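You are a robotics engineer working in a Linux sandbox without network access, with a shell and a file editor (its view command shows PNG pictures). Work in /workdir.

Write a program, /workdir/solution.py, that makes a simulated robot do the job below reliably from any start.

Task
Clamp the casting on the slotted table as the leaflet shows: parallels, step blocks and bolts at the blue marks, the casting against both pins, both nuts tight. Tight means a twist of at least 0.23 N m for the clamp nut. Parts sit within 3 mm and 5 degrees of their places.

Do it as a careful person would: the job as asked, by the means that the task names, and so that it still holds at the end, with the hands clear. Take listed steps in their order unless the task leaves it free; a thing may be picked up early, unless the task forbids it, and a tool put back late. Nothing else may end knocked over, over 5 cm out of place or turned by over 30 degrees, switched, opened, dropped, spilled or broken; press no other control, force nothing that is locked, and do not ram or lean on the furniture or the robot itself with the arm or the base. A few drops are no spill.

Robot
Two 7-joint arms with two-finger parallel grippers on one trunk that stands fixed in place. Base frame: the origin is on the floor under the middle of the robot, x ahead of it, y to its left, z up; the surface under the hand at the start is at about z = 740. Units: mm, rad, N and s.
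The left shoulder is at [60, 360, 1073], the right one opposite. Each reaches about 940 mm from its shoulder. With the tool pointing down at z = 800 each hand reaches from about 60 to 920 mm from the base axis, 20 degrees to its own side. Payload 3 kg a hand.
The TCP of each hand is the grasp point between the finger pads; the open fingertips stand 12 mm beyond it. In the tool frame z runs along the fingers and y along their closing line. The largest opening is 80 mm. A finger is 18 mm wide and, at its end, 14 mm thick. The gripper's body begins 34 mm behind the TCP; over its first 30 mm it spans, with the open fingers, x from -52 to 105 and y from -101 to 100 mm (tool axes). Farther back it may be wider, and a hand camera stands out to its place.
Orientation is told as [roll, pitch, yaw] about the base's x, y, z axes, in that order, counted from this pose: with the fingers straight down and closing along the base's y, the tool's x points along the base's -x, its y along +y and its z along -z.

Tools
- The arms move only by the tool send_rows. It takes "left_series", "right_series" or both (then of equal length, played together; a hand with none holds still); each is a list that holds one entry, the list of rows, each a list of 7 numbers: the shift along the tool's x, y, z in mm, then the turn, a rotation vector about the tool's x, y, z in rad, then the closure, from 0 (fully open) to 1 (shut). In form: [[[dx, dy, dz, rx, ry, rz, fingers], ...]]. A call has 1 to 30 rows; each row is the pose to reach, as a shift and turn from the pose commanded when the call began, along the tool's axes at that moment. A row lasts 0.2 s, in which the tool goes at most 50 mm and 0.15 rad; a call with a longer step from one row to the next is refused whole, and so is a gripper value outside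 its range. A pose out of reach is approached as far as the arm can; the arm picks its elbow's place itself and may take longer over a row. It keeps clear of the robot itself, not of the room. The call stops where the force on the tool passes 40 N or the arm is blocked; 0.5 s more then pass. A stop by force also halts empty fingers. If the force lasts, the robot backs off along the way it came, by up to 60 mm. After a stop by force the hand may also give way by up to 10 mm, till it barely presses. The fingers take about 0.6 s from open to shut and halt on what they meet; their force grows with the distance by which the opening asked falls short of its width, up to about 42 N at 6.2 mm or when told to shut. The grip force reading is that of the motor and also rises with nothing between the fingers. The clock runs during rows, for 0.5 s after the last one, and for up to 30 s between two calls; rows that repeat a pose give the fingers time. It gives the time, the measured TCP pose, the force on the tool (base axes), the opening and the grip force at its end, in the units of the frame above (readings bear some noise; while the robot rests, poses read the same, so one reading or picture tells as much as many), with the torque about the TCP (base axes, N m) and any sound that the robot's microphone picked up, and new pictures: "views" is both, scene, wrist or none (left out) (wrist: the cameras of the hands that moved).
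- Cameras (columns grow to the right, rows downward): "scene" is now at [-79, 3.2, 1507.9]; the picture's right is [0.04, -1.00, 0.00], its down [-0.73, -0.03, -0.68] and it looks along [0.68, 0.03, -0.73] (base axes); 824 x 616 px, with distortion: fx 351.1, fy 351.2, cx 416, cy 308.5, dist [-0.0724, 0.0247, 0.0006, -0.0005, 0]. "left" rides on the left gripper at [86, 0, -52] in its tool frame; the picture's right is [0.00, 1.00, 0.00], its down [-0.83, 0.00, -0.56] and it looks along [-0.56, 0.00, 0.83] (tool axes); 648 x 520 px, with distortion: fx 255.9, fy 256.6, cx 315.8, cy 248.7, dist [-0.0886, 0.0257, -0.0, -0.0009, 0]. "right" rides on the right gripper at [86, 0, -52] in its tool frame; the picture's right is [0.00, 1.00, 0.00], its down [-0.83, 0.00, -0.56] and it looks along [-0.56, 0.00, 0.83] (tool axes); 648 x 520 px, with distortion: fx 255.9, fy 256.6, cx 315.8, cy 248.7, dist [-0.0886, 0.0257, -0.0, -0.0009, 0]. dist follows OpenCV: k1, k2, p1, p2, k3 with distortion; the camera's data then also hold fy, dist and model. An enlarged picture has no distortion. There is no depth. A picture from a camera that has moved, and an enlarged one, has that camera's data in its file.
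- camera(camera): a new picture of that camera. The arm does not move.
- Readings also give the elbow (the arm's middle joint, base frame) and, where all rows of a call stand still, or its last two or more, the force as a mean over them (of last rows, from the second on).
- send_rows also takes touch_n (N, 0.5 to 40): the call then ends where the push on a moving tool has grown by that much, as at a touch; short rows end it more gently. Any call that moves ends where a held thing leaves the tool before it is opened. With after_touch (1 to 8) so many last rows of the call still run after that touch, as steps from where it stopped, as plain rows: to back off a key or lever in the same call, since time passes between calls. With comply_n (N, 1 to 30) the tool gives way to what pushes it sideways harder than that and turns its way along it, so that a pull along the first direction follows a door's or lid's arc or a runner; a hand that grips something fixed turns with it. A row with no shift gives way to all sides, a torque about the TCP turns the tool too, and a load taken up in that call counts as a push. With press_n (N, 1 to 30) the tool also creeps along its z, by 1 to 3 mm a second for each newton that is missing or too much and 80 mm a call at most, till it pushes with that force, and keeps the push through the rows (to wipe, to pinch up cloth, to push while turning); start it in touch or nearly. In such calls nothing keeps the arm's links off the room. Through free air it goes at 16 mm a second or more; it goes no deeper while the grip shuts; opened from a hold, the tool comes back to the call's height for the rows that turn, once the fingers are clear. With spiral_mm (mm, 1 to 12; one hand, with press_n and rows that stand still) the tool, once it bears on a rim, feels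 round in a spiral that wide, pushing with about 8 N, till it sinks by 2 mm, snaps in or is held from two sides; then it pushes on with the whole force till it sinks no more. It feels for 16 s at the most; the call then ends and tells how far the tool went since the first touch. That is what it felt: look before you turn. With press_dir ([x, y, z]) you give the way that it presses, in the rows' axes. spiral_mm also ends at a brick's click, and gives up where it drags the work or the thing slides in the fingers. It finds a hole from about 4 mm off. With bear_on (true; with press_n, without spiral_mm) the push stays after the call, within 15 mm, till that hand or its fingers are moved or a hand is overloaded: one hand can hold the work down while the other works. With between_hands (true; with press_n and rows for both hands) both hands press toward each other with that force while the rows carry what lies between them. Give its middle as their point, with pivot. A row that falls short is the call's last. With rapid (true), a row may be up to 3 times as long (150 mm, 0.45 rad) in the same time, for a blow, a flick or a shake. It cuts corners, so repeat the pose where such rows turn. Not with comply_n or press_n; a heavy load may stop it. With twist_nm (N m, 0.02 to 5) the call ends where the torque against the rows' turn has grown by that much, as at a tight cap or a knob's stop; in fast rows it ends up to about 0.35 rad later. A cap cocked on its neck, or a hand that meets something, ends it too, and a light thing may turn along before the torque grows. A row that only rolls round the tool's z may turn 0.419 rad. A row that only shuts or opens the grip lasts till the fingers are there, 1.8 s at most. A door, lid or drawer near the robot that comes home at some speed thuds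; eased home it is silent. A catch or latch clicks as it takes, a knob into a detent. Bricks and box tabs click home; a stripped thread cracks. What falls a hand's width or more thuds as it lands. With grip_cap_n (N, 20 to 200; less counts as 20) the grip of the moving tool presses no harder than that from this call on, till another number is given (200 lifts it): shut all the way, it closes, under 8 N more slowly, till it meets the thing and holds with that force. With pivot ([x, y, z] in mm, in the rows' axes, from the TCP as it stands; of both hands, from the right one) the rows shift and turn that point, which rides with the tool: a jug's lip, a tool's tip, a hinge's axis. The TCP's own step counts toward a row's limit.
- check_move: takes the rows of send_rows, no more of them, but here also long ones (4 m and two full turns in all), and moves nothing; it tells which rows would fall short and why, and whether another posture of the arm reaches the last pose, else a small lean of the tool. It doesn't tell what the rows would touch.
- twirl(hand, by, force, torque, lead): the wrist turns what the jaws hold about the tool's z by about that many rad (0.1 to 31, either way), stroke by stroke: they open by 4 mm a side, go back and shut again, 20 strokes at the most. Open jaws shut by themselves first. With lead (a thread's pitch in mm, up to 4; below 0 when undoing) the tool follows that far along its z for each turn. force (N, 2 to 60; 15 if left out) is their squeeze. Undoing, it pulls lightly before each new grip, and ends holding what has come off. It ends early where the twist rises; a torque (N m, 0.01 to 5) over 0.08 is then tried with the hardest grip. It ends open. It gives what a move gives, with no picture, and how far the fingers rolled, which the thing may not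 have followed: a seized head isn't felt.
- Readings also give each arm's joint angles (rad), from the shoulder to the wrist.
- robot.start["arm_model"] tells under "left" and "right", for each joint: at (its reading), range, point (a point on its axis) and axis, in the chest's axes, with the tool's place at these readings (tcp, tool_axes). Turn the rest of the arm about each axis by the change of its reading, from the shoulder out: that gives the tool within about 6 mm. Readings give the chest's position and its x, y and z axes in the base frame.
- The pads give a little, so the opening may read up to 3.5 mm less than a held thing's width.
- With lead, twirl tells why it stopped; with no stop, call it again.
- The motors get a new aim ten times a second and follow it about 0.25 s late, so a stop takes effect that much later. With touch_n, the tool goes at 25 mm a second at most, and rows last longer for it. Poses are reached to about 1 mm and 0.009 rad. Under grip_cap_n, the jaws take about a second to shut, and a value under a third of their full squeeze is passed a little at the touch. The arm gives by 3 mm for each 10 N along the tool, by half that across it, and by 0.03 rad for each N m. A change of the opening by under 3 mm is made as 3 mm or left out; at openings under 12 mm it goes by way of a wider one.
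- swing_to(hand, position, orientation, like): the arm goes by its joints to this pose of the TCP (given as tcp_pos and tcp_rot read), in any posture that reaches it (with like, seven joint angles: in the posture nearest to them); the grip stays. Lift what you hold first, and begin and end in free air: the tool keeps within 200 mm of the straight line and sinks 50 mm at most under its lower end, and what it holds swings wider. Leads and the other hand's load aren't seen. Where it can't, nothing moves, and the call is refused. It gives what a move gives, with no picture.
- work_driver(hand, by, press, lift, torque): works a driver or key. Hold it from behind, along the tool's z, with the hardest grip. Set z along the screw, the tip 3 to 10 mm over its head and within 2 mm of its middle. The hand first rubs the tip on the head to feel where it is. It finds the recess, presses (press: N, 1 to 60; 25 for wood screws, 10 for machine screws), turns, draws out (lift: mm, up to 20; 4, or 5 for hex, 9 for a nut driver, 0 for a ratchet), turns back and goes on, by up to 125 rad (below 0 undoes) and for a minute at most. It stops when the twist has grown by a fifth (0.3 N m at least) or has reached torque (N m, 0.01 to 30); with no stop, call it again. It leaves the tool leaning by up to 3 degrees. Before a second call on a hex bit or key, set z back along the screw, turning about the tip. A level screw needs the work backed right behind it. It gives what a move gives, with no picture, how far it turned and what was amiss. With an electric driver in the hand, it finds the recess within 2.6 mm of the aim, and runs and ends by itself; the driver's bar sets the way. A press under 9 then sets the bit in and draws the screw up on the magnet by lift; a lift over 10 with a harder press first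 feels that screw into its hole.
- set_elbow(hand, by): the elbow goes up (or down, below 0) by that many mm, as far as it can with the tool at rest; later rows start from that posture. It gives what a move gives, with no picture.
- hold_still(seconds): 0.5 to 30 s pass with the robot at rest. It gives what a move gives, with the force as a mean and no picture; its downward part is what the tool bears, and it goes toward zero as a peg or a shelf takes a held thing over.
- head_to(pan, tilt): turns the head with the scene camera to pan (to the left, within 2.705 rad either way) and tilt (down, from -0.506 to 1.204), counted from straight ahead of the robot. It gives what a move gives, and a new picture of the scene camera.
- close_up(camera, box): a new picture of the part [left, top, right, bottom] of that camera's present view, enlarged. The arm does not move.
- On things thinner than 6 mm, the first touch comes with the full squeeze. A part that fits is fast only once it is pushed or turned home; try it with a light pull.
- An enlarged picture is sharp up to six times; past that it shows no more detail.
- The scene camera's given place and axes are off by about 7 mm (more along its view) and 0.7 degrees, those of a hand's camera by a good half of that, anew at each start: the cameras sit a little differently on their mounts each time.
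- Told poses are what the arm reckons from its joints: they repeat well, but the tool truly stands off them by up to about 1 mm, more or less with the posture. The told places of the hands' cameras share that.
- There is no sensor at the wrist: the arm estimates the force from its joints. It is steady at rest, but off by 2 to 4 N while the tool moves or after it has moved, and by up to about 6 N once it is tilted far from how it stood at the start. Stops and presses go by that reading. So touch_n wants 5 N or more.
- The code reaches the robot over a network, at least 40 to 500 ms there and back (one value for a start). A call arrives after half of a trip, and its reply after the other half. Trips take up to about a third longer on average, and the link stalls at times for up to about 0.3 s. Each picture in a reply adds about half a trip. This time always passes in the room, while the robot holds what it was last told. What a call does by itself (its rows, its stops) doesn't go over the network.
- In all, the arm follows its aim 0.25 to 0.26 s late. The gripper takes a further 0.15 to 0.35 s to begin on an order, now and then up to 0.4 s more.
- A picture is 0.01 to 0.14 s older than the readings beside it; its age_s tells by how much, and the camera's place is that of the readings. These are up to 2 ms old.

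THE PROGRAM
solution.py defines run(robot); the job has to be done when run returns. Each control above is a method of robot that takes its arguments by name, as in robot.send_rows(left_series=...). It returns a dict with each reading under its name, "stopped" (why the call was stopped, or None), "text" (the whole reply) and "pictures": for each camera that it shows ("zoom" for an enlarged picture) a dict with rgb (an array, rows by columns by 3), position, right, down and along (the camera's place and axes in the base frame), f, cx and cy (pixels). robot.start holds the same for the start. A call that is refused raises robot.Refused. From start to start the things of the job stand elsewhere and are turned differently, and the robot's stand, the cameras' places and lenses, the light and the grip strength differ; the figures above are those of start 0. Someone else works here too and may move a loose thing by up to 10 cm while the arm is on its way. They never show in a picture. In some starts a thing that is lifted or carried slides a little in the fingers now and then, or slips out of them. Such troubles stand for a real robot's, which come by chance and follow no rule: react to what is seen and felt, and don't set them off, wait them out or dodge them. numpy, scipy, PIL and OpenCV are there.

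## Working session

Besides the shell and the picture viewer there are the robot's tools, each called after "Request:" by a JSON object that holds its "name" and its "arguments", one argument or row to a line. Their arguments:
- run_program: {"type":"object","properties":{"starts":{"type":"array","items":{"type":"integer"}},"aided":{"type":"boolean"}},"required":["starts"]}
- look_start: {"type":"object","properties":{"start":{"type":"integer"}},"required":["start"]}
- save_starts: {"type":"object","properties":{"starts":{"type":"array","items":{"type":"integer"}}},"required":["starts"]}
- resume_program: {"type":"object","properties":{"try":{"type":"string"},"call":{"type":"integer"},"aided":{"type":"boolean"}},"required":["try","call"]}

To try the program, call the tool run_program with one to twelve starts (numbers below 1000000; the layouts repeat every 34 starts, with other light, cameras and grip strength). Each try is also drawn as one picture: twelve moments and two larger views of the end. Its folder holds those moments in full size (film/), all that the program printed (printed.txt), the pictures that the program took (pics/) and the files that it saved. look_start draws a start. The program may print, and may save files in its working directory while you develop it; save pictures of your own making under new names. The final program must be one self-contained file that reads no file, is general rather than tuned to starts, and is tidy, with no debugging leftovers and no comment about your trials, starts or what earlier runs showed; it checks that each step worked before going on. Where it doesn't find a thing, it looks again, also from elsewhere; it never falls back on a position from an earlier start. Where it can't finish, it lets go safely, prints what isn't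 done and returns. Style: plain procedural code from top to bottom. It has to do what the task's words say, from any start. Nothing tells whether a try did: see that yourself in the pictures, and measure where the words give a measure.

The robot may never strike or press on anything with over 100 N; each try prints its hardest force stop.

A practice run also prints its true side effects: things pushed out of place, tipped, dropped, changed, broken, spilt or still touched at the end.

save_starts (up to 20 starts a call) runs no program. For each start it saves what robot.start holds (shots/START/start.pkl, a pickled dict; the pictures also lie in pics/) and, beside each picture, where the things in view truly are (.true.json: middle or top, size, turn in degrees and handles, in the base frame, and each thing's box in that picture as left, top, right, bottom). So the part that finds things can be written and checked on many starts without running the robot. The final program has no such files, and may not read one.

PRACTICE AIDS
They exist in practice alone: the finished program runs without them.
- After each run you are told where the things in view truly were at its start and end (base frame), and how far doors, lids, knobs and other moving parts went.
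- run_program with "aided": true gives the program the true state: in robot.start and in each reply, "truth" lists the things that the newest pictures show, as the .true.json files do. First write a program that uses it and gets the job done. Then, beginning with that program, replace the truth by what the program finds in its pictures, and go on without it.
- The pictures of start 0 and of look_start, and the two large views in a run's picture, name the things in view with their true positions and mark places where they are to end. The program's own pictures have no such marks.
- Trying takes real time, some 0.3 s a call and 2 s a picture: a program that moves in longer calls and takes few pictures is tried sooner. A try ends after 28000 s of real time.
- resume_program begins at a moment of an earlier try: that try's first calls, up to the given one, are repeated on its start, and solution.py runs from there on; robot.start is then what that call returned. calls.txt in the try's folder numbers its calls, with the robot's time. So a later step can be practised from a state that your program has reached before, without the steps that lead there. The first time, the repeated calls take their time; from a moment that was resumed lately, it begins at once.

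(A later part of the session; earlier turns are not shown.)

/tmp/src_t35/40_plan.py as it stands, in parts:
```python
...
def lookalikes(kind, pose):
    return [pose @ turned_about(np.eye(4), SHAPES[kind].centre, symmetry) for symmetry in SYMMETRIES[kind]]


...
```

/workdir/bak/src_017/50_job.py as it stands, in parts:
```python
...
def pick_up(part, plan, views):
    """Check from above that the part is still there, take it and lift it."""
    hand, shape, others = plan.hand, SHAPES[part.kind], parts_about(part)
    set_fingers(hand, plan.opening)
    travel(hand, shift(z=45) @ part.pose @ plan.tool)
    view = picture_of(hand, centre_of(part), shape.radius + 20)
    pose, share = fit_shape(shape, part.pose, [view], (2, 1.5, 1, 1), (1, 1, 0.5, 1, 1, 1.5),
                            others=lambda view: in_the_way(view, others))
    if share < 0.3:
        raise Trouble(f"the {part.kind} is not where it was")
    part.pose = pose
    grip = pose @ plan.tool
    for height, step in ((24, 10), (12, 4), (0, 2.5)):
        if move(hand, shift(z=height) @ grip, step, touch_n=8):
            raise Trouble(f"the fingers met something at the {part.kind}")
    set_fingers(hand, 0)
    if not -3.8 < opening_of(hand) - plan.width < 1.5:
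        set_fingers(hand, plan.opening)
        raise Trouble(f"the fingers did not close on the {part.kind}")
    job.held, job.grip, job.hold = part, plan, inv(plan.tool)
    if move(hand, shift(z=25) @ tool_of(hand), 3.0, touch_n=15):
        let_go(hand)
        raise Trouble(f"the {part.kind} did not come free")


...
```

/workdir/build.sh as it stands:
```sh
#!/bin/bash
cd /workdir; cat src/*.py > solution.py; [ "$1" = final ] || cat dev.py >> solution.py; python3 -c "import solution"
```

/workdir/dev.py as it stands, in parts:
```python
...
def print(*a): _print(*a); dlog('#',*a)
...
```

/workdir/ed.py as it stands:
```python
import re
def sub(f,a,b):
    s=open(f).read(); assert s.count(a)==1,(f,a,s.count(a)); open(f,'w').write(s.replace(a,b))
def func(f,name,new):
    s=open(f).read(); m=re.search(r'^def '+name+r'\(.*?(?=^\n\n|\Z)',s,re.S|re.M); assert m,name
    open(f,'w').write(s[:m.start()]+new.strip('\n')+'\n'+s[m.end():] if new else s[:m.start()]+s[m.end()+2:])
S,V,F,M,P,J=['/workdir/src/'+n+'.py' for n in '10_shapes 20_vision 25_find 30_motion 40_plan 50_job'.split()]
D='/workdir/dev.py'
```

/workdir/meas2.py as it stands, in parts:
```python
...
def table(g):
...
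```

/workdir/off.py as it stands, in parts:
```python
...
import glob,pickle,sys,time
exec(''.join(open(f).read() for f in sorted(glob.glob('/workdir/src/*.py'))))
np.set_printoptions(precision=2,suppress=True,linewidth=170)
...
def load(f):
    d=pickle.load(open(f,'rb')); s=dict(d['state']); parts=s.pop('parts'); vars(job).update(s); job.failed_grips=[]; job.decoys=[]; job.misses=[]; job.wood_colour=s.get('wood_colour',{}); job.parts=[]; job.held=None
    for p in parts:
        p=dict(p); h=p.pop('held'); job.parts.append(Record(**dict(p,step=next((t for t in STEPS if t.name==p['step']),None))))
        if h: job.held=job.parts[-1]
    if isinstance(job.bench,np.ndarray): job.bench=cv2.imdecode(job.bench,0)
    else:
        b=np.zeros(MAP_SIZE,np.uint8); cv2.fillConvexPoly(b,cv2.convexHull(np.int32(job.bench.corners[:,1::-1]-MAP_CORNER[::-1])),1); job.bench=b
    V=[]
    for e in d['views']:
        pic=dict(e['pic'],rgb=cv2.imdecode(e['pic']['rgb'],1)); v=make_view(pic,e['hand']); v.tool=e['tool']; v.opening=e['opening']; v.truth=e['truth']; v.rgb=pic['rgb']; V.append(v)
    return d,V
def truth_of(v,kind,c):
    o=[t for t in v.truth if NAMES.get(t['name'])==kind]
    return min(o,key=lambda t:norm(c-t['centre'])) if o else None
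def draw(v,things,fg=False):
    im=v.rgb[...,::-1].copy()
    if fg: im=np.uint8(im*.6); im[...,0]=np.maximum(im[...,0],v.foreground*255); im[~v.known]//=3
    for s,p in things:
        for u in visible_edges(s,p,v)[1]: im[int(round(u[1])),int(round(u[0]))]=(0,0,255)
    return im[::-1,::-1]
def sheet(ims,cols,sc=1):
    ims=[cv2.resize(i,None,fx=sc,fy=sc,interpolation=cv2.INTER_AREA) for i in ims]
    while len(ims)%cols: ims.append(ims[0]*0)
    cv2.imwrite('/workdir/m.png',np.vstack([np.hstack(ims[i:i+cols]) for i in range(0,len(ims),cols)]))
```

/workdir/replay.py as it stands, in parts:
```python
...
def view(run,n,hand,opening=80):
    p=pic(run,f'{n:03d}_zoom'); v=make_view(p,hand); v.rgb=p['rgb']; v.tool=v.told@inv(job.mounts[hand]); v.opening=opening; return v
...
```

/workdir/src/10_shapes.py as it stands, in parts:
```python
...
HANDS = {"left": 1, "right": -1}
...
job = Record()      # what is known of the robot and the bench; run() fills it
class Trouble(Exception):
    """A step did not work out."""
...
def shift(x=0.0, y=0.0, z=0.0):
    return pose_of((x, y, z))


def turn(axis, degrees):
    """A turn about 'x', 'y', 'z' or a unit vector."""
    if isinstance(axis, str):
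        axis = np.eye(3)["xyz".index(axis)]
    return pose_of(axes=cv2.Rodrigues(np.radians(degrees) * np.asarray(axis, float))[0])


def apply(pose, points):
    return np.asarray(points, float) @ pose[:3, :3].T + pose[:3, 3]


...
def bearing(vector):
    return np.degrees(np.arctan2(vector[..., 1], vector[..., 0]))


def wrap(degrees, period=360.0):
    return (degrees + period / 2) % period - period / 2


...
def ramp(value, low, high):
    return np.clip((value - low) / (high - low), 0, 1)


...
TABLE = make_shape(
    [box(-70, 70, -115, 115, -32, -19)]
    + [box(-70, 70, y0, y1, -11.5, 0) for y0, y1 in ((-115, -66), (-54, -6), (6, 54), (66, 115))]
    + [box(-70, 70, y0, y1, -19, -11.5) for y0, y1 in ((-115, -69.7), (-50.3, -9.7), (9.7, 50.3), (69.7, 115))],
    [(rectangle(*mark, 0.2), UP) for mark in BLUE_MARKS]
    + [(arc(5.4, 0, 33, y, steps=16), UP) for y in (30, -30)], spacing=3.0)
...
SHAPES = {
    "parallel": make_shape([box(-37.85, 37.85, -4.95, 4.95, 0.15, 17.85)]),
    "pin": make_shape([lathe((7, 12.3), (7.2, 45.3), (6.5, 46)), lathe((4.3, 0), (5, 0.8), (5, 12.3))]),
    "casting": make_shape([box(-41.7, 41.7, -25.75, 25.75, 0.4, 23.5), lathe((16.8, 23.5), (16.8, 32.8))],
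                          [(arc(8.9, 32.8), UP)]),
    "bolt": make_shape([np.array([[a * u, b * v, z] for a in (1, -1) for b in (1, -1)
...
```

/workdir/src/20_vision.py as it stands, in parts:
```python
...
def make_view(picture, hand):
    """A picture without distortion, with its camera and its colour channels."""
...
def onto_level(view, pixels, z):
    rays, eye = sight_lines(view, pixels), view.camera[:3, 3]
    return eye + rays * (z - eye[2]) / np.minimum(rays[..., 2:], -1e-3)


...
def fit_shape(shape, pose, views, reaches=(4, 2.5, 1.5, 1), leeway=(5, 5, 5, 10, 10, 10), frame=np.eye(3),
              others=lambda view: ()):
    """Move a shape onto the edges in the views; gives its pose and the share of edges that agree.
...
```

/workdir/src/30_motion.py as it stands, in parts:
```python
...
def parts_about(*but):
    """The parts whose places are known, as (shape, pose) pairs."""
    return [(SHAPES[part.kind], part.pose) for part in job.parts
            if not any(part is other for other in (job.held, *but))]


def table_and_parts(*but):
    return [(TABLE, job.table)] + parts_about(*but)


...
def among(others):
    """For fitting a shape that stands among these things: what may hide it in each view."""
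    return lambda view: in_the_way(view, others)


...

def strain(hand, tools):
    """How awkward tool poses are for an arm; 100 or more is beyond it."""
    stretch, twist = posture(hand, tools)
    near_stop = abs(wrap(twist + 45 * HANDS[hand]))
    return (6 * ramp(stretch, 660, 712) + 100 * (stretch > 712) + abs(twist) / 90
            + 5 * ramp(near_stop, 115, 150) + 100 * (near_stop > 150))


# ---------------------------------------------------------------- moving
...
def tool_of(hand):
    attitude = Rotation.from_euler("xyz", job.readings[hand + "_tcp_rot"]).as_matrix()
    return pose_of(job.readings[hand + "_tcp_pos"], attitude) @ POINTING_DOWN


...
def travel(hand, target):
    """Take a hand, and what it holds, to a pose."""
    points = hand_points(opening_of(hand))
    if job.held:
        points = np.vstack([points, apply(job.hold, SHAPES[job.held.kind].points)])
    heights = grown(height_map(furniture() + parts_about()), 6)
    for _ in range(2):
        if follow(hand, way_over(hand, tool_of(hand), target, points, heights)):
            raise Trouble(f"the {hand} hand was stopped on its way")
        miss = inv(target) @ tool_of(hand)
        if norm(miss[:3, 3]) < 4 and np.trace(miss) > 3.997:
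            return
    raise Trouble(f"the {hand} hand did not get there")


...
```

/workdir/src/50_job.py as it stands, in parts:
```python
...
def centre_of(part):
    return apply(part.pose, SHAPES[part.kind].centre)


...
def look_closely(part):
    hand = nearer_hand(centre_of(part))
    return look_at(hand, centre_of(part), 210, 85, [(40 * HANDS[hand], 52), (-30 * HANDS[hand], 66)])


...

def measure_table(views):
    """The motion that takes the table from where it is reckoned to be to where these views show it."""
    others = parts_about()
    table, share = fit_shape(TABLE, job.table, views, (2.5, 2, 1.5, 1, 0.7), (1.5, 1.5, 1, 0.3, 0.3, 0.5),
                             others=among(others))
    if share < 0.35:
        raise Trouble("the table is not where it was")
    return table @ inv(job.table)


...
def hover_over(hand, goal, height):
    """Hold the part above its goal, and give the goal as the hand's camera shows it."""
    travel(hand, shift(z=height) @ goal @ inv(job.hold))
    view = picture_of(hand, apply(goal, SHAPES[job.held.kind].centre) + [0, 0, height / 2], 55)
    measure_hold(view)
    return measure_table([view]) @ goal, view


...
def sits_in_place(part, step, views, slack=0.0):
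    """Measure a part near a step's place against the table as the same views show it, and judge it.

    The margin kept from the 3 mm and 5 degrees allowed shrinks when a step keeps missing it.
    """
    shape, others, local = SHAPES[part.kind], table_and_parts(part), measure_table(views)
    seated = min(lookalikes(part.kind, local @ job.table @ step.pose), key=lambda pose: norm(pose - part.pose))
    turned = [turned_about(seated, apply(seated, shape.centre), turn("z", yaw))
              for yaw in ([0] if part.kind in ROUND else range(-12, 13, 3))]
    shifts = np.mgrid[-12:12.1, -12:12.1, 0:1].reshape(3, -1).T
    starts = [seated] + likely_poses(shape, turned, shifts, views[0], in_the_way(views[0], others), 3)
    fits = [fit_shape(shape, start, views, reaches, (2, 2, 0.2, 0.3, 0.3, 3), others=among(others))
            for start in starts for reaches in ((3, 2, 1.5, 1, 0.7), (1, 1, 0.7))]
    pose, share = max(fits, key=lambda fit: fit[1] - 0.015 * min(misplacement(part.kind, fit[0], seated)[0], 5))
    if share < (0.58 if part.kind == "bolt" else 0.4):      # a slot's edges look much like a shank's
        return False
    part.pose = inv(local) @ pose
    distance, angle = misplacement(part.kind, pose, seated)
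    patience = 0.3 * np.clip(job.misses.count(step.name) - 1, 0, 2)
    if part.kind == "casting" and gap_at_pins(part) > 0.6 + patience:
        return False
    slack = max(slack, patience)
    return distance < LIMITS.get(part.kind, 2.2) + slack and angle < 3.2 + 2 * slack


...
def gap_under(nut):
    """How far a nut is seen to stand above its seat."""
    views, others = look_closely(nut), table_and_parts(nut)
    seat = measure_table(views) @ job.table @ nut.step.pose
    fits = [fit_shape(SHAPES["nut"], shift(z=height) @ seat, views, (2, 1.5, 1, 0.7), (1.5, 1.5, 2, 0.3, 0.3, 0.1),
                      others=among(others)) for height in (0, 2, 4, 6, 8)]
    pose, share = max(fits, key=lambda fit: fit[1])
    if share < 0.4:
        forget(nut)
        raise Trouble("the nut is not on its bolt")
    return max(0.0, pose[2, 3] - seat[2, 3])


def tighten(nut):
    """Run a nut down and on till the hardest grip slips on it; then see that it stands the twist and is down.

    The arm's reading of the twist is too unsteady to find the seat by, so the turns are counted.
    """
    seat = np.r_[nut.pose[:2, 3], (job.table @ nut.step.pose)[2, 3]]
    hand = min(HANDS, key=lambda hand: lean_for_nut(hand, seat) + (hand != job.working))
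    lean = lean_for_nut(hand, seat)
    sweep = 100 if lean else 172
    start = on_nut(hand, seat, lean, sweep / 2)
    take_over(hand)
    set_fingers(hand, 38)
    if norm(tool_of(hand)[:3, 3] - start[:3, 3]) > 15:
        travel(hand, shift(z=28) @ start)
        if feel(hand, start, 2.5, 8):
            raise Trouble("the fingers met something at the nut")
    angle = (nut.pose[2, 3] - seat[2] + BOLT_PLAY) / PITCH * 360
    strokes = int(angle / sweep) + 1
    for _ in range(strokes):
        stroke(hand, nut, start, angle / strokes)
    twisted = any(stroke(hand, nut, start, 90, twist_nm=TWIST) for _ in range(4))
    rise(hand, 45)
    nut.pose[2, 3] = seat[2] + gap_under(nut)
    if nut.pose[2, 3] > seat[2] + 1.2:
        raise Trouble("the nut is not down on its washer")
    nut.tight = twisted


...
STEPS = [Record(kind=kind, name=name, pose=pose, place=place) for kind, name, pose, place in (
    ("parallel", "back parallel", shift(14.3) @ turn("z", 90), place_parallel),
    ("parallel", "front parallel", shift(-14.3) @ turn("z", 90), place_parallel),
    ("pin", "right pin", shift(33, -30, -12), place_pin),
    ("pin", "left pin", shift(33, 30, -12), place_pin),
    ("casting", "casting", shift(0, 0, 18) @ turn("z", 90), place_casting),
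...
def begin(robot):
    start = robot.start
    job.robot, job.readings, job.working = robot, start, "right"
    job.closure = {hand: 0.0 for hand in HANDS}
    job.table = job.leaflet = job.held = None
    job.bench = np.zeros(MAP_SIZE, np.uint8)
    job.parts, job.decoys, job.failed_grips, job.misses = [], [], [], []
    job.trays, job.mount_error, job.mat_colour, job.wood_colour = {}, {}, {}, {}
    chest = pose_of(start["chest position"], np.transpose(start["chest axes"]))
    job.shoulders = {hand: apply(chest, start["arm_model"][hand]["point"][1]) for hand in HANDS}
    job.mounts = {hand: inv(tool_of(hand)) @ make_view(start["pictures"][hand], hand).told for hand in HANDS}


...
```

```bash
cd /workdir && cat src/20_vision.py
```

```text
# ---------------------------------------------------------------- pictures

def make_view(picture, hand):
    """A picture without distortion, with its camera and its colour channels."""
    rgb, f, cx, cy = picture["rgb"], picture["f"], picture["cx"], picture["cy"]
    if "dist" in picture:
        lens = np.array([[f, 0, cx], [0, picture["fy"], cy], [0, 0, 1]])
        rgb = cv2.undistort(rgb, lens, np.array(picture["dist"], float), None,
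                            np.array([[f, 0, cx], [0, f, cy], [0, 0, 1]]))
    axes = Rotation.from_matrix(np.c_[picture["right"], picture["down"], picture["along"]]).as_matrix()
    told = pose_of(picture["position"], axes)
    red, green, blue = cv2.split(np.log(cv2.GaussianBlur(rgb.astype(np.float32), (0, 0), 1.0) + 4))
    warmth, blueness = red - green, blue - green
    level = np.exp(green / 2) / 10
    return Record(hand=hand, told=told, camera=told @ job.mount_error.get(hand, np.eye(4)), tool=None,
                  load=[], f=f, middle=np.array([cx, cy]), size=np.array(rgb.shape[1::-1]),
                  warmth=warmth, blueness=blueness, light=green,
                  contrast=cv2.merge([2 * level, 1.5 * level * warmth, 1.2 * level * blueness]))


def project(view, points):
    seen = (points - view.camera[:3, 3]) @ view.camera[:3, :3]
    return seen[..., :2] / np.maximum(seen[..., 2:], 1.0) * view.f + view.middle


def sight_lines(view, pixels):
    flat = (pixels - view.middle) / view.f
    return np.concatenate([flat, np.ones_like(flat[..., :1])], -1) @ view.camera[:3, :3].T


def onto_level(view, pixels, z):
    rays, eye = sight_lines(view, pixels), view.camera[:3, 3]
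    return eye + rays * (z - eye[2]) / np.minimum(rays[..., 2:], -1e-3)


def pixels_per_mm(view, point):
    return view.f / max((point - view.camera[:3, 3]) @ view.camera[:3, 2], 20.0)


def in_picture(view, pixels, border=2):
    return np.all((pixels > border) & (pixels < view.size - 1 - border), -1)


def sample(image, pixels, outside=0.0):
    return cv2.remap(image, pixels.astype(np.float32), None, cv2.INTER_LINEAR, borderValue=outside)


def silhouette(view, things):
    """The pixels covered by (shape, pose) pairs."""
    mask = np.zeros(view.size[::-1], np.uint8)
    for shape, pose in things:
        for piece in shape.pieces:
            pixels = np.clip(project(view, apply(pose, piece)), -8000, 8000)
            cv2.fillConvexPoly(mask, cv2.convexHull(np.int32(pixels * 8)), 1, cv2.LINE_8, 3)
    return mask


def grown(mask, pixels):
    """A mask grown, or shrunk, by so many pixels."""
    side = 2 * int(round(abs(pixels))) + 1
    kernel = cv2.getStructuringElement(cv2.MORPH_ELLIPSE, (side, side))
    return (cv2.dilate if pixels > 0 else cv2.erode)(mask, kernel)


# ---------------------------------------------------------------- fitting shapes to edges

def hidden_by(shape, points, eye, margin=-0.1):
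    """Which points the shape hides from the eye (all in the shape's frame)."""
    hidden = np.zeros(len(points), bool)
    near = norm(np.cross(shape.centre - eye, unit(eye - points)), axis=1) < shape.radius + 2
    if near.any():
        for faces in shape.planes:
            height = points[near] @ faces[:, :3].T + faces[:, 3] - margin
            slope = (eye - points[near]) @ faces[:, :3].T + 1e-9
            cut = -height / slope
            hidden[near] |= np.where(slope < 0, cut, 0).max(1) < np.where(slope > 0, cut, 1).min(1)
    return hidden


def visible_edges(shape, pose, view, others=()):
    """The edge points that a view shows: their numbers, pixels, directions and outline sides."""
    eye = apply(inv(pose), view.camera[:3, 3])
    first = np.sum((eye - shape.points) * shape.first, 1) > 0
    second = np.sum((eye - shape.points) * shape.second, 1) > 0
    seen = np.flatnonzero((first != second) | (first & ~shape.soft))
    seen = seen[~hidden_by(shape, shape.points[seen], eye)]
    seen = seen[in_picture(view, project(view, apply(pose, shape.points[seen])), 4)]
    for other, other_pose, margin in others:
        frame = inv(other_pose) @ pose
        seen = seen[~hidden_by(other, apply(frame, shape.points[seen]), apply(frame, eye), margin)]
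    points = shape.points[seen]
    pixels = project(view, apply(pose, points))
    along = unit(project(view, apply(pose, points + 0.1 * shape.tangents[seen])) - pixels)
    across = along[:, ::-1] * [1, -1]
    outward = project(view, apply(pose, points + 0.1 * (shape.first + shape.second)[seen])) - pixels
    across *= np.where(np.sum(across * outward, 1) < 0, -1, 1)[:, None]
    return seen, pixels, along, across, (first != second)[seen]


def measure_edges(shape, pose, view, reach, others=()):
    """Look for the picture's edges within reach of the shape's.

    Each one found gives a plane through the camera in which the shape's point must lie.
    """
    seen, pixels, along, across, outline = visible_edges(shape, pose, view, others)
    if len(seen) < 5:
        return None
    scale = pixels_per_mm(view, apply(pose, shape.centre))
    span = max(reach * scale, 2.0)
    offsets = np.arange(-np.ceil(span) - 2, np.ceil(span) + 2.1, 0.5)
    line = pixels[:, None] + across[:, None] * offsets[:, None]
    profile = sum(sample(view.contrast, np.clip(line + k * max(1.0, 0.4 * scale) * along[:, None], 0, view.size - 1))
                  for k in (-2, -1, 0, 1, 2)) / 5
    slope, offsets = norm(profile[:, 6:] - profile[:, :-6], axis=2), offsets[3:-3]
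    before, here, after = slope[:, :-2], slope[:, 1:-1], slope[:, 2:]
    appeal = np.sqrt(np.minimum(here, 0.5)) * np.exp(-0.7 * (offsets[1:-1] / span) ** 2)
    appeal *= (here >= before) & (here > after)
    best = np.arange(len(seen)), appeal.argmax(1)
    bend = np.minimum(before[best] - 2 * here[best] + after[best], -1e-6)
    offset = offsets[1:-1][best[1]] + 0.25 * np.clip((before[best] - after[best]) / bend, -2, 2)
    found = pixels + across * offset[:, None]
    normals = unit(np.cross(sight_lines(view, found), sight_lines(view, found + along)))
    strength = ramp(here[best], 0.025, 0.09) * (appeal[best] > 0)
    return Record(view=view, points=shape.points[seen], normals=normals, strength=strength, outline=outline,
                  lengths=shape.lengths[seen], blur=0.12 + 0.45 / scale)


def misses(edges, pose):
    return np.sum((apply(pose, edges.points) - edges.view.camera[:3, 3]) * edges.normals, 1)


def fit_shape(shape, pose, views, reaches=(4, 2.5, 1.5, 1), leeway=(5, 5, 5, 10, 10, 10), frame=np.eye(3),
              others=lambda view: ()):
    """Move a shape onto the edges in the views; gives its pose and the share of edges that agree.

    leeway is how far it may plausibly shift (mm) and turn (degrees) along the frame's axes.
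    """
    axes = np.kron(np.eye(2), frame)
    prior = axes @ np.diag(1 / np.r_[leeway[:3], np.radians(leeway[3:])] ** 2) @ axes.T
    moved, found = np.zeros(6), []
    for reach in reaches:
        found = [measure_edges(shape, pose, view, reach, others(view)) for view in views]
        found = [edges for edges in found if edges]
        for width in (0.6, 0.4, 0.25):
            centre = apply(pose, shape.centre)
            matrix, vector = prior.copy(), -prior @ moved
            for edges in found:
                miss = misses(edges, pose)
                weight = edges.strength * np.minimum(edges.lengths, 2) / (edges.blur ** 2 * 12)
                weight = weight / (1 + (miss / max(width * reach, 1.5 * edges.blur)) ** 2) ** 2
                rows = np.c_[edges.normals, np.cross(apply(pose, edges.points) - centre, edges.normals)]
                matrix += rows.T @ (rows * weight[:, None])
                vector -= rows.T @ (weight * miss)
            step = np.linalg.solve(matrix, vector)
            pose = shift(*step[:3]) @ turned_about(pose, centre, pose_of(axes=cv2.Rodrigues(step[3:])[0]))
            moved += step
    agreed = total = 0.0
    for edges in found:
        weight = edges.lengths * np.where(edges.outline, 1.0, 0.5)
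        agreed += np.sum(weight * edges.strength * np.exp(-0.5 * (misses(edges, pose) / (2 * edges.blur)) ** 2))
        total += weight.sum()
    return pose, agreed / (total + 10)


def ridges_of(view, scale, spread):
    """The edges of a view, smeared over so many mm, with their directions as doubled angles."""
    contrast = cv2.GaussianBlur(view.contrast, (0, 0), max(0.3, 0.27 * spread * scale))
    dx, dy = (cv2.Sobel(contrast, cv2.CV_32F, *order) / 8 for order in ((1, 0), (0, 1)))
    power = np.sum(dx * dx + dy * dy, 2) + (0.025 / max(1.0, 0.46 * spread * scale)) ** 2
    return [cv2.GaussianBlur(np.sum(part, 2) / power, (0, 0), spread * scale)
            for part in (dx * dx - dy * dy, 2 * dx * dy)]


def doubled(directions):
    return np.c_[directions[:, 0] ** 2 - directions[:, 1] ** 2, 2 * directions[:, 0] * directions[:, 1]]


def likely_poses(shape, poses, shifts, view, others, count=4):
    """Try each pose with each shift in one view; gives the best few to start a fit from."""
    ridges = np.dstack(ridges_of(view, pixels_per_mm(view, apply(poses[0], shape.centre)), 0.5))
    trials = []
    for pose in poses:
        seen, _, _, across, _ = visible_edges(shape, pose, view, others)
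        if len(seen) > 5:
            found = sample(ridges, project(view, apply(pose, shape.points[seen]) + shifts[:, None]))
            scores = np.sum(found * doubled(across), 2) @ shape.lengths[seen] / (shape.lengths[seen].sum() + 10)
            for _ in range(2):
                best = scores.argmax()
                trials.append((scores[best], shift(*shifts[best]) @ pose))
                scores[norm(shifts - shifts[best], axis=1) < 2.5] = -1
    return [pose for _, pose in sorted(trials, key=lambda trial: -trial[0])[:count]]


# ---------------------------------------------------------------- the slotted table

def calibrate_cameras(views):
    """Find each hand camera's error of mounting and the table's pose from views of the table."""
    found, tables = [], []
    for view in views:
        table, score = table_from_marks(view)
        if score > 0.3:
            table, share = fit_shape(TABLE, table, [view], (5, 3, 2, 1.5, 1), (8, 8, 8, 1, 1, 2), others=in_the_way)
            if share > 0.3:
                found.append(measure_edges(TABLE, table, view, 1.0, in_the_way(view)))
                tables.append(table)
    if any(sum(edges.view.hand == hand for edges in found) < 3 for hand in HANDS):
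        return False

    def unpack(values):
        errors = {hand: pose_of(six[:3], cv2.Rodrigues(np.radians(six[3:]))[0])
                  for hand, six in zip(HANDS, values[:12].reshape(2, 6))}
        return errors, shift(*values[12:15]) @ turn("z", values[15])

    def residuals(values):
        errors, table = unpack(values)
        rows = [values[:12] / np.tile([4, 4, 4, 0.6, 0.6, 0.6], 2) * 0.5, [40 * (values[14] - BENCH_Z - 32)]]
        for edges in found:
            seen = apply(inv(edges.view.told @ errors[edges.view.hand]) @ table, edges.points)
            rows.append(np.sum(seen * (edges.normals @ edges.view.camera[:3, :3]), 1) * edges.strength)
        return np.concatenate(rows)

    guess = np.r_[np.zeros(12), tables[0][:2, 3], BENCH_Z + 32, bearing(tables[0][:3, 0])]
    guess = least_squares(residuals, guess).x
    job.mount_error, job.table = unpack(least_squares(residuals, guess, loss="soft_l1", f_scale=0.3).x)
    for view in views:
        view.camera = view.told @ job.mount_error[view.hand]
    return True
```

```bash
cd /workdir && cat runs/033_start117/pics/632_zoom.json | head -c 600; echo; cat > t41.py <<'E'
exec(open('/workdir/off.py').read())
import re,json
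def cases(pat):
    for f in sorted(glob.glob(pat)):
        run=os.path.dirname(f)
        zs=sorted(glob.glob(run+'/pics/*_zoom.png'),key=lambda p:int(os.path.basename(p).split('_')[0]))
        ds=sorted(glob.glob(run+'/d[0-9]*.pkl'))
        for m in re.finditer(r'GAP v(\d+) ([\d.]+)(.*)',open(f).read()):
            n=int(m[1]); z=re.search(r'nut\[[^\]]* ([\d.]+) *\]',m[3])
            prev=[d for d in ds if int(os.path.basename(d)[1:4])<n]
            if not prev or not z: continue
            d,V=load(prev[-1]); k=int(os.path.basename(prev[-1])[1:4])
            # which zoom file is view k?
            pos=np.array(d['views'][-1]['pic']['position'])
            i=next((i for i,p in enumerate(zs) if abs(i-k)<8 and norm(np.array(json.load(open(p[:-3]+'json'))['position'])-pos)<0.2),None)
            if i is None: continue
            views=[]
            for p in zs[i+n-k-1:i+n-k+1]:
                pic=json.load(open(p[:-3]+'json')); pic['rgb']=cv2.imread(p)[...,::-1].copy(); hand=V[-1].hand
                v=make_view(pic,hand); v.tool=v.told@inv(job.mounts[hand]); v.opening=38; v.rgb=pic['rgb']; views.append(v)
            c=onto_level(views[0],views[0].size/2,840); step=min(STEPS[-2:],key=lambda s:norm((job.table@s.pose)[:3,3]-c))
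            nut=job.held or next(p for p in job.parts if p.step is step); job.held=None; nut.step=step; nut.pose=job.table@step.pose
            yield run,n,float(m[2]),float(z[1])-68,nut,views
if __name__=='__main__':
    ims=[]
    for run,n,g,z,nut,views in cases('runs/033_start117/dev.txt'):
        others=table_and_parts(nut); local=measure_table(views)
        seat = local @ job.table @ nut.step.pose
        fits = [fit_shape(SHAPES["nut"], shift(z=height) @ seat, views, (2, 1.5, 1, 0.7), (1.5, 1.5, 2, 0.3, 0.3, 0.1),others=among(others)) for height in (0, 2, 4, 6, 8)]
        print(run,n,g,z,(local@job.table)[:3,3]-job.table[:3,3],[( (p-seat)[:3,3],round(s,2)) for p,s in fits[:2]])
        pose=max(fits,key=lambda f:f[1])[0]
        if len(ims)<4: ims+=[draw(v,[(SHAPES['nut'],pose),(TABLE,local@job.table)]) for v in views]
    sheet(ims,2)
E
python3 t41.py
```

```text
{"position": [561.2, -13.4, 1012.8], "right": [0.2279, 0.9737, -0.0004], "down": [0.6748, -0.1576, 0.721], "along": [0.702, -0.1646, -0.693], "f": 638.3, "cx": 337.6, "cy": 355.0, "age_s": 0.074}
runs/033_start117 89 1.34 0.0 [-0.56  0.09 -0.28] [(array([-0.97,  0.15,  1.34]), np.float64(0.72)), (array([-0.95,  0.18,  1.43]), np.float64(0.71))]
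runs/033_start117 95 1.77 0.0 [-0.87  0.23 -0.34] [(array([-0.87, -0.02,  1.24]), np.float64(0.66)), (array([-0.59,  0.32,  1.78]), np.float64(0.68))]
runs/033_start117 101 1.46 0.0 [ 0.06  0.51 -0.24] [(array([-0.9 ,  0.11,  1.32]), np.float64(0.72)), (array([-0.82,  0.16,  1.47]), np.float64(0.72))]
runs/033_start117 109 1.32 0.0 [-1.91 -0.1  -0.29] [(array([-0.86,  0.04,  1.36]), np.float64(0.68)), (array([-0.73,  0.24,  1.79]), np.float64(0.67))]
runs/033_start117 115 1.63 0.0 [-0.38  0.78 -0.16] [(array([-0.91, -0.01,  1.32]), np.float64(0.7)), (array([-0.8 ,  0.13,  1.63]), np.float64(0.71))]
runs/033_start117 121 1.94 0.0 [-1.    0.33 -0.76] [(array([-0.8 , -0.07,  1.05]), np.float64(0.64)), (array([-0.53,  0.39,  1.85]), np.float64(0.67))]
runs/033_start117 127 1.58 0.0 [ 0.18  0.63 -0.58] [(array([-0.84,  0.04,  1.1 ]), np.float64(0.7)), (array([-0.52,  0.36,  1.58]), np.float64(0.7))]
```

View /workdir/m.png

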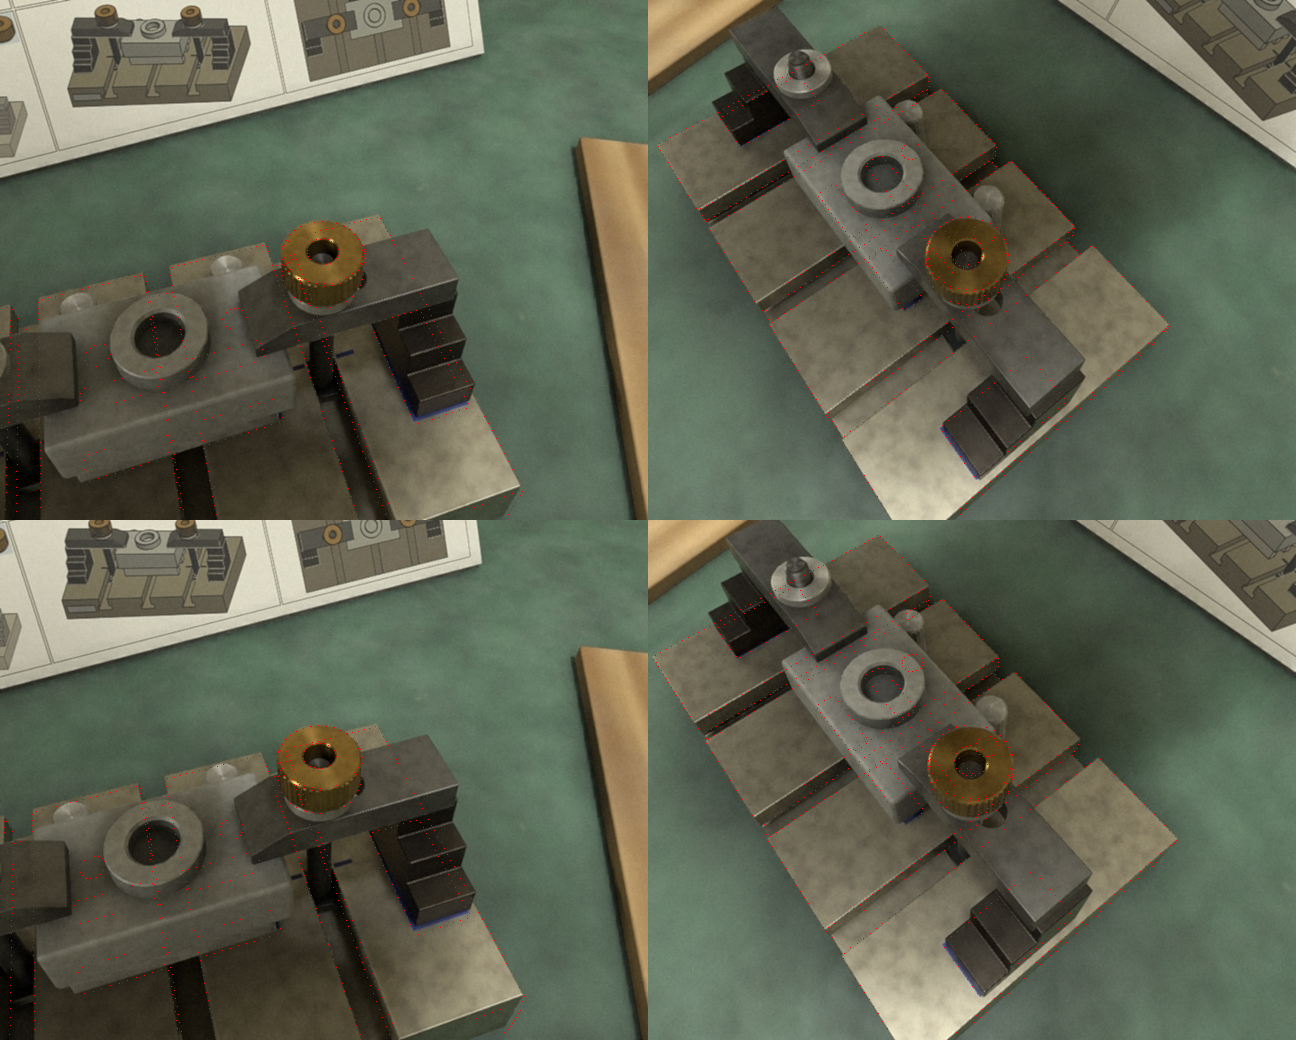

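```bash
cd /workdir && cat > t42.py <<'E'
src=open('t41.py').read().split("if __name__")[0]; exec(src)
def nutz(views,seat,others):
    fits = [fit_shape(SHAPES["nut"], shift(z=height) @ seat, views, (2, 1.5, 1, 0.7), (1.5, 1.5, 2, 0.3, 0.3, 0.1),others=among(others)) for height in (0, 2, 4, 6, 8)]
    p,s=max(fits,key=lambda f:f[1]); return p[2,3]-seat[2,3],s
def strapz(views,local,nut):
    strap=next(p for p in job.parts if p.kind=='strap' and p.step and p.step.pose[1,3]*nut.step.pose[1,3]>0)
    start=local@strap.pose; start[2,3]=(local@job.table@strap.step.pose)[2,3]
    p,s=fit_shape(SHAPES['strap'],start,views,(2,1.5,1,.7),(1.5,1.5,2,.3,.3,2),others=among(table_and_parts(strap)))
    return p[2,3]-start[2,3]
R=[]
for run,n,g,z,nut,views in cases('runs/0[23][12379]_*/dev.txt'):
    others=table_and_parts(nut); local=measure_table(views)
    A,sa=nutz(views,local@job.table@nut.step.pose,others); C=A-strapz(views,local,nut)
    for v in views: v.camera=inv(measure_table([v]))@v.camera
    B,sb=nutz(views,job.table@nut.step.pose,others); D=B-strapz(views,np.eye(4),nut)
    R.append([A-z,B-z,C-z,D-z,sa,sb])
    if z or max(map(abs,R[-1][:4]))>0.9: print(run,n,g,z,np.array(R[-1]))
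R=np.array(R); print(len(R),R.mean(0),R.std(0),R.min(0),R.max(0))
E
time python3 t42.py
```

```text
runs/023_start18 93 0.26 0.0 [0.3  0.93 0.29 0.28 0.82 0.84]
runs/023_start19 95 0.27 0.09999999999999432 [0.09 0.26 0.27 0.28 0.8  0.82]
runs/023_start19 101 0.43 0.09999999999999432 [ 0.49  0.23 -0.12 -0.    0.81  0.84]
runs/023_start38 89 0.51 0.0 [0.41 0.98 0.78 0.34 0.77 0.82]
runs/027_start71 85 0.68 0.0 [ 0.66  1.26 -0.03  0.12  0.86  0.86]
runs/027_start71 91 0.0 0.0 [-0.15 -0.13  1.02  0.15  0.78  0.85]
runs/027_start73 103 0.21 0.4000000000000057 [-0.19 -0.41 -0.21 -0.36  0.85  0.85]Traceback (most recent call last):
  File "/workdir/t42.py", line 14, in <module>
    for v in views: v.camera=inv(measure_table([v]))@v.camera
                                 ~~~~~~~~~~~~~^^^^^
  File "<string>", line 1518, in measure_table
Trouble: the table is not where it was

real	0m12.218s
user	0m11.834s
sys	0m0.130s
```

```bash
cd /workdir && python3 - <<'E'
s=open('t42.py').read()
s=s.replace("    for v in views: v.camera=inv(measure_table([v]))@v.camera\n","""    try:
        for v in views: v.camera=inv(measure_table([v]))@v.camera
    except Trouble: print('TROUBLE',run,n,g); sheet([draw(v,[(TABLE,job.table)]) for v in views],2); continue
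""").replace("if z or max","if abs(z)>.6 or max").replace("    others=table_and_parts(nut); local=measure_table(views)\n","""    others=table_and_parts(nut)
    try: local=measure_table(views)
    except Trouble: print('TROUBLE0',run,n,g); continue
""")
open('t42.py','w').write(s)
E
time python3 t42.py
```

```text
runs/023_start18 93 0.26 0.0 [0.3  0.93 0.29 0.28 0.82 0.84]
runs/023_start38 89 0.51 0.0 [0.41 0.98 0.78 0.34 0.77 0.82]
runs/027_start71 85 0.68 0.0 [ 0.66  1.26 -0.03  0.12  0.86  0.86]
runs/027_start71 91 0.0 0.0 [-0.15 -0.13  1.02  0.15  0.78  0.85]
TROUBLE runs/027_start73 123 0.43
runs/027_start75 127 1.07 0.0 [ 1.06  0.54 -0.78  0.53  0.75  0.82]
runs/029_start54 149 0.74 -0.7999999999999972 [1.54 1.39 0.86 0.87 0.83 0.83]
runs/029_start54 155 0.21 -0.7999999999999972 [1.02 0.65 1.   0.95 0.87 0.84]
runs/031_start55 89 0.0 1.5 [-1.7  -1.72 -1.68 -1.9   0.84  0.83]
runs/031_start55 95 0.0 1.5 [-1.59 -1.52 -1.51 -1.58  0.84  0.84]
runs/031_start80 122 0.98 0.0 [0.97 0.65 0.44 0.47 0.85 0.84]
runs/031_start82 119 1.13 0.0 [1.07 0.97 0.05 0.49 0.82 0.82]
runs/031_start84 89 0.0 0.29999999999999716 [-0.96  0.29  0.33 -0.    0.76  0.84]
runs/031_start85 95 1.0 0.0 [1.07 0.54 0.42 0.38 0.78 0.81]
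runs/032_start104 89 0.54 0.0 [0.6  1.04 0.43 0.38 0.81 0.83]
runs/032_start106 93 0.69 0.0 [0.69 0.99 0.52 0.56 0.79 0.78]
runs/032_start78 89 0.71 0.0 [ 1.83  1.1   2.11 -1.75  0.66  0.68]
runs/032_start86 120 0.0 0.0 [-0.09  0.81  1.55  0.25  0.73  0.83]
runs/032_start86 126 0.12 0.0 [0.12 0.3  1.   0.08 0.8  0.83]
runs/032_start91 120 0.0 0.5 [-1.81 -1.04 -1.81 -1.73  0.33  0.34]
runs/033_start110 109 0.15 0.0 [0.16 0.93 1.08 0.46 0.79 0.83]
runs/033_start114 128 0.43 0.0 [ 0.44  0.44  1.82 -0.05  0.8   0.86]
runs/033_start116 108 0.59 1.5 [-0.99 -0.79 -2.07 -1.29  0.77  0.83]
runs/033_start116 114 0.0 1.5 [-1.78 -1.41 -1.45 -1.33  0.83  0.82]
runs/033_start117 89 1.34 0.0 [ 1.34  0.51 -0.84  0.32  0.72  0.82]
runs/033_start117 95 1.77 0.0 [1.78 0.58 1.41 0.37 0.68 0.83]
runs/033_start117 101 1.46 0.0 [ 1.47  0.55 -1.46  0.37  0.72  0.84]
runs/033_start117 109 1.32 0.0 [1.36 0.55 1.02 0.21 0.68 0.83]
runs/033_start117 115 1.63 0.0 [ 1.63  0.39 -0.23  0.16  0.71  0.83]
runs/033_start117 121 1.94 0.0 [1.85 0.48 1.52 0.21 0.67 0.83]
runs/033_start117 127 1.58 0.0 [ 1.58  0.39 -1.56  0.19  0.7   0.84]
runs/033_start119 89 0.18 -0.4000000000000057 [0.59 0.58 3.2  0.43 0.69 0.8 ]
runs/033_start86 104 0.11 0.0 [0.18 0.89 1.53 0.33 0.73 0.82]
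91 [0.27 0.29 0.2  0.07 0.8  0.82] [0.71 0.54 0.81 0.52 0.07 0.06] [-1.81 -1.72 -2.07 -1.9   0.33  0.34] [1.85 1.39 3.2  0.95 0.87 0.87]
real	0m53.231s
user	0m52.097s
sys	0m0.343s
```

```bash
cd /workdir && python3 - <<'E'
from ed import *
sub(J,'''def measure_table(views):
    """The motion that takes the table from where it is reckoned to be to where these views show it."""
    others = parts_about()
    table, share = fit_shape(TABLE, job.table, views, (2.5, 2, 1.5, 1, 0.7), (1.5, 1.5, 1, 0.3, 0.3, 0.5),
                             others=among(others))
    if share < 0.35:
        raise Trouble("the table is not where it was")
    return table @ inv(job.table)
''','''def measure_table(view):
    """The motion that takes the table from where it is reckoned to be to where a view shows it."""
    table, share = fit_shape(TABLE, job.table, [view], (2.5, 2, 1.5, 1, 0.7), (1.5, 1.5, 1, 0.3, 0.3, 0.5),
                             others=among(parts_about()))
    if share < 0.35:
        raise Trouble("the table is not where it was")
    return table @ inv(job.table)


def tied_to_table(view):
    """A view with its camera moved so that it shows the table where that is reckoned to be."""
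    back = inv(measure_table(view))
    return Record(**dict(vars(view), camera=back @ view.camera, tool=back @ view.tool))
''')
sub(J,'measure_table([view]) @ goal, view','measure_table(view) @ goal, view')
sub(J,'''    shape, others, local = SHAPES[part.kind], table_and_parts(part), measure_table(views)
    seated = min(lookalikes(part.kind, local @ job.table @ step.pose), key''','''    shape, others, views = SHAPES[part.kind], table_and_parts(part), [tied_to_table(view) for view in views]
    seated = min(lookalikes(part.kind, job.table @ step.pose), key''')
sub(J,'    part.pose = inv(local) @ pose\n','    part.pose = pose\n')
sub(J,'''    views, others = look_closely(nut), table_and_parts(nut)
    seat = measure_table(views) @ job.table @ nut.step.pose
''','''    views, others = [tied_to_table(view) for view in look_closely(nut)], table_and_parts(nut)
    seat = job.table @ nut.step.pose
''')
sub(J,'nut.pose[2, 3] > seat[2] + 1.2','nut.pose[2, 3] > seat[2] + 2')
sub(M,'''    near_stop = abs(wrap(twist + 45 * HANDS[hand]))
    return (6 * ramp(stretch, 660, 712) + 100 * (stretch > 712) + abs(twist) / 90
            + 5 * ramp(near_stop, 115, 150) + 100 * (near_stop > 150))
''','''    near_stop = abs(wrap(twist + 45 * HANDS[hand]))
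    shortfalls = sum(close_to(tools, pose, 90, 18) for pose in job.unreached[hand])
    return (6 * ramp(stretch, 660, 712) + 100 * (stretch > 712) + abs(twist) / 90
            + 5 * ramp(near_stop, 115, 150) + 100 * (near_stop > 150) + 50 * shortfalls)
''')
sub(M,'''def strain(hand, tools):
''','''def close_to(poses, other, distance, angle):
    """Whether poses lie within so many mm and degrees of another."""
    gaps = inv(other) @ poses
    cosines = np.trace(gaps, axis1=-2, axis2=-1) / 2 - 1
    return (norm(gaps[..., :3, 3], axis=-1) < distance) & (cosines > np.cos(np.radians(angle)))


def strain(hand, tools):
''')
sub(M,'''        miss = inv(target) @ tool_of(hand)
        if norm(miss[:3, 3]) < 4 and np.trace(miss) > 3.997:
            return
''','''        if close_to(tool_of(hand), target, 4, 3.2):
            return
    job.unreached[hand].append(target)
''')
sub(J,'''    job.closure = {hand: 0.0 for hand in HANDS}
''','''    job.closure, job.unreached = {hand: 0.0 for hand in HANDS}, {hand: [] for hand in HANDS}
''')
s=open('off.py').read().replace("job.misses=[];","job.misses=[]; job.failures=0; job.unreached={h:[] for h in HANDS};"); open('off.py','w').write(s)
E
grep -n "measure_table" src/*.py | cut -c1-150
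cat > t43.py <<'E'
import sys
exec(open('/workdir/off.py').read().replace('/workdir/src/','/workdir/'+sys.argv[1]+'/'))
R=[]
for f in sorted(glob.glob('runs/03[23]_*/d*_sits.pkl'))[::2]:
    d=pickle.load(open(f,'rb'))
    if len(d['views'])<2: continue
    d,V=load(f); part=job.parts[d['part']]; step=next(s for s in STEPS if s.name==d['step'])
    try: r=sits_in_place(part,step,V,0.7)
    except Trouble: print('TROUBLE',f); continue
    tt=truth_of(V[-1],'table',job.table[:3,3]); m=truth_of(V[-1],part.kind,centre_of(part))
    if not(tt and m): continue
    T=shift(*np.array(tt['centre'])+[0,0,16])@turn('z',bearing(job.table[:3,0]))
    e=apply(inv(job.table),centre_of(part))-apply(inv(T),m['centre'])
    if not r: print(f,step.name,r,e)
    if norm(e)<8: R.append(e)
R=np.array(R); print(sys.argv[1],len(R),R.mean(0),R.std(0),abs(R).max(0))
E
(python3 t43.py src > o1.txt 2>&1 & python3 t43.py src_bak32 > o2.txt 2>&1; wait); cat o1.txt o2.txt
```

```text
src/50_job.py:189:def measure_table(view):
src/50_job.py:200:    back = inv(measure_table(view))
src/50_job.py:240:    return measure_table(view) @ goal, view
src 34 [ 0.09 -0.19 -0.03] [0.32 0.46 0.25] [0.91 0.83 0.55]
src_bak32 34 [ 0.12 -0.13 -0.06] [0.41 0.52 0.24] [1.33 1.25 0.51]
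```

```bash
cd /workdir && cat > t44.py <<'E'
import glob,re
for f in sorted(glob.glob('runs/0[23]*_start*/dev.txt')):
    L=open(f).read().splitlines()
    for i,l in enumerate(L):
        if 'left the tool' in l and not any('FAULT' in x for x in L[max(0,i-3):i]):
            plan=[x for x in L[:i] if ' plan ' in x and 'None' not in x][-1]; pk=[x for x in L[:i] if 'pick_up' in x][-1]
            c=int(l[1:].split()[0])-int(pk[1:].split()[0])
            sv=next((x for x in L[i:] if '== survey' in x),'')
            print(f[5:17],re.sub(r'\[\d+ \d+s\] plan |[\d.]+s |cost \S+ |open \d+ ','',plan)[:75],'| +',c,re.search(r'row \d+',l)[0],'thud' if 'thud' in L[i+1] else '')
E
python3 t44.py
```

```text
021_start12/ pin right w 14 at [ 2.4 -0.  33.4] lean 10/10 | + 5 row 9 
021_start12/ pin right w 14 at [-0.8  9.2 45.7] lean 50/40 | + 5 row 7 
021_start12/ bolt left w 10 at [ 0.   0.  80.5] lean 0/0 | + 5 row 9 
021_start16/ pin right w 14 at [ 0.   0.  32.9] lean 0/0 | + 6 row 6 
021_start6/d parallel right w 10 at [ 1.3  0.  16.4] lean 10/10 | + 6 row 9 
021_start6/d pin right w 14 at [-0.2 -0.1 32.9] lean 5/5 | + 12 row 8 
021_start6/d pin right w 14 at [-1.  11.4 39.6] lean 40/50 | + 8 row 6 
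021_start9/d pin right w 14 at [ 0.   0.  32.9] lean 0/0 | + 6 row 1 
023_start47/ bolt left w 10 at [ 0.   0.  80.5] lean 0/0 | + 37 row 14 
024_start42/ casting left w 34 at [-0.3  0.3 40.2] lean 23/35 | + 6 row 8 
025_start50/ nut left w 28 at [ 6.   0.2 15.3] lean 0/0 | + 15 row 10 
026_start52/ block left w 36 at [ 6.   0.  28.4] lean 0/0 | + 6 row 7 
029_start55/ bolt left w 10 at [ 0.   0.  80.5] lean 0/0 | + 54 row 9 
031_start76/ parallel right w 10 at [ 0.3  0.  18.5] lean 20/20 | + 6 row 4 
031_start78/ block right w 36 at [ 6.   0.  28.4] lean 0/0 | + 5 row 7 
031_start78/ block left w 36 at [ 6.  -0.9 30.2] lean 10/10 | + 107 row 11 thud
032_start103 parallel right w 10 at [ 0.7  0.  16.5] lean 10/5 | + 5 row 9 
033_start109 parallel right w 76 at [ 0.  0. 15.] lean 0/0 | + 5 row 9 
033_start109 pin left w 14 at [ 0.   0.  44.9] lean 0/0 | + 6 row 5 
033_start111 nut right w 28 at [ 0.   0.  15.3] lean 0/0 | + 6 row 6 thud
033_start113 parallel right w 76 at [ 0.   1.1 16.5] lean 15/15 | + 6 row 5 
033_start113 block right w 24 at [-6.4  0.  21.9] lean 20/20 | + 6 row 4 
033_start114 parallel right w 76 at [ 0.  0. 15.] lean 0/0 | + 6 row 4 
```

```bash
cd /workdir && grep -h END runs/033*/dev.txt; ./build.sh; ls faults.txt 2>/dev/null
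```

```text
[882 1661s] END 1624.1 cpu 145.008950349 MB 399
[870 1602s] END 1543.9 cpu 132.737384854 MB 372
[1665 2797s] END 3150.4 cpu 783.82162502 MB 375
[785 1487s] END 1419.1 cpu 122.739873463 MB 380
[883 1625s] END 1561.1 cpu 170.203514268 MB 392
[538 1175s] END 1374.1 cpu 278.237559798 MB 399
[843 1560s] END 1509.9 cpu 127.699654046 MB 383
[887 1559s] END 1555.7 cpu 136.600586951 MB 384
[724 1449s] END 1314.0 cpu 124.555994788 MB 364
[833 1723s] END 1728.1 cpu 118.2314276 MB 366
```

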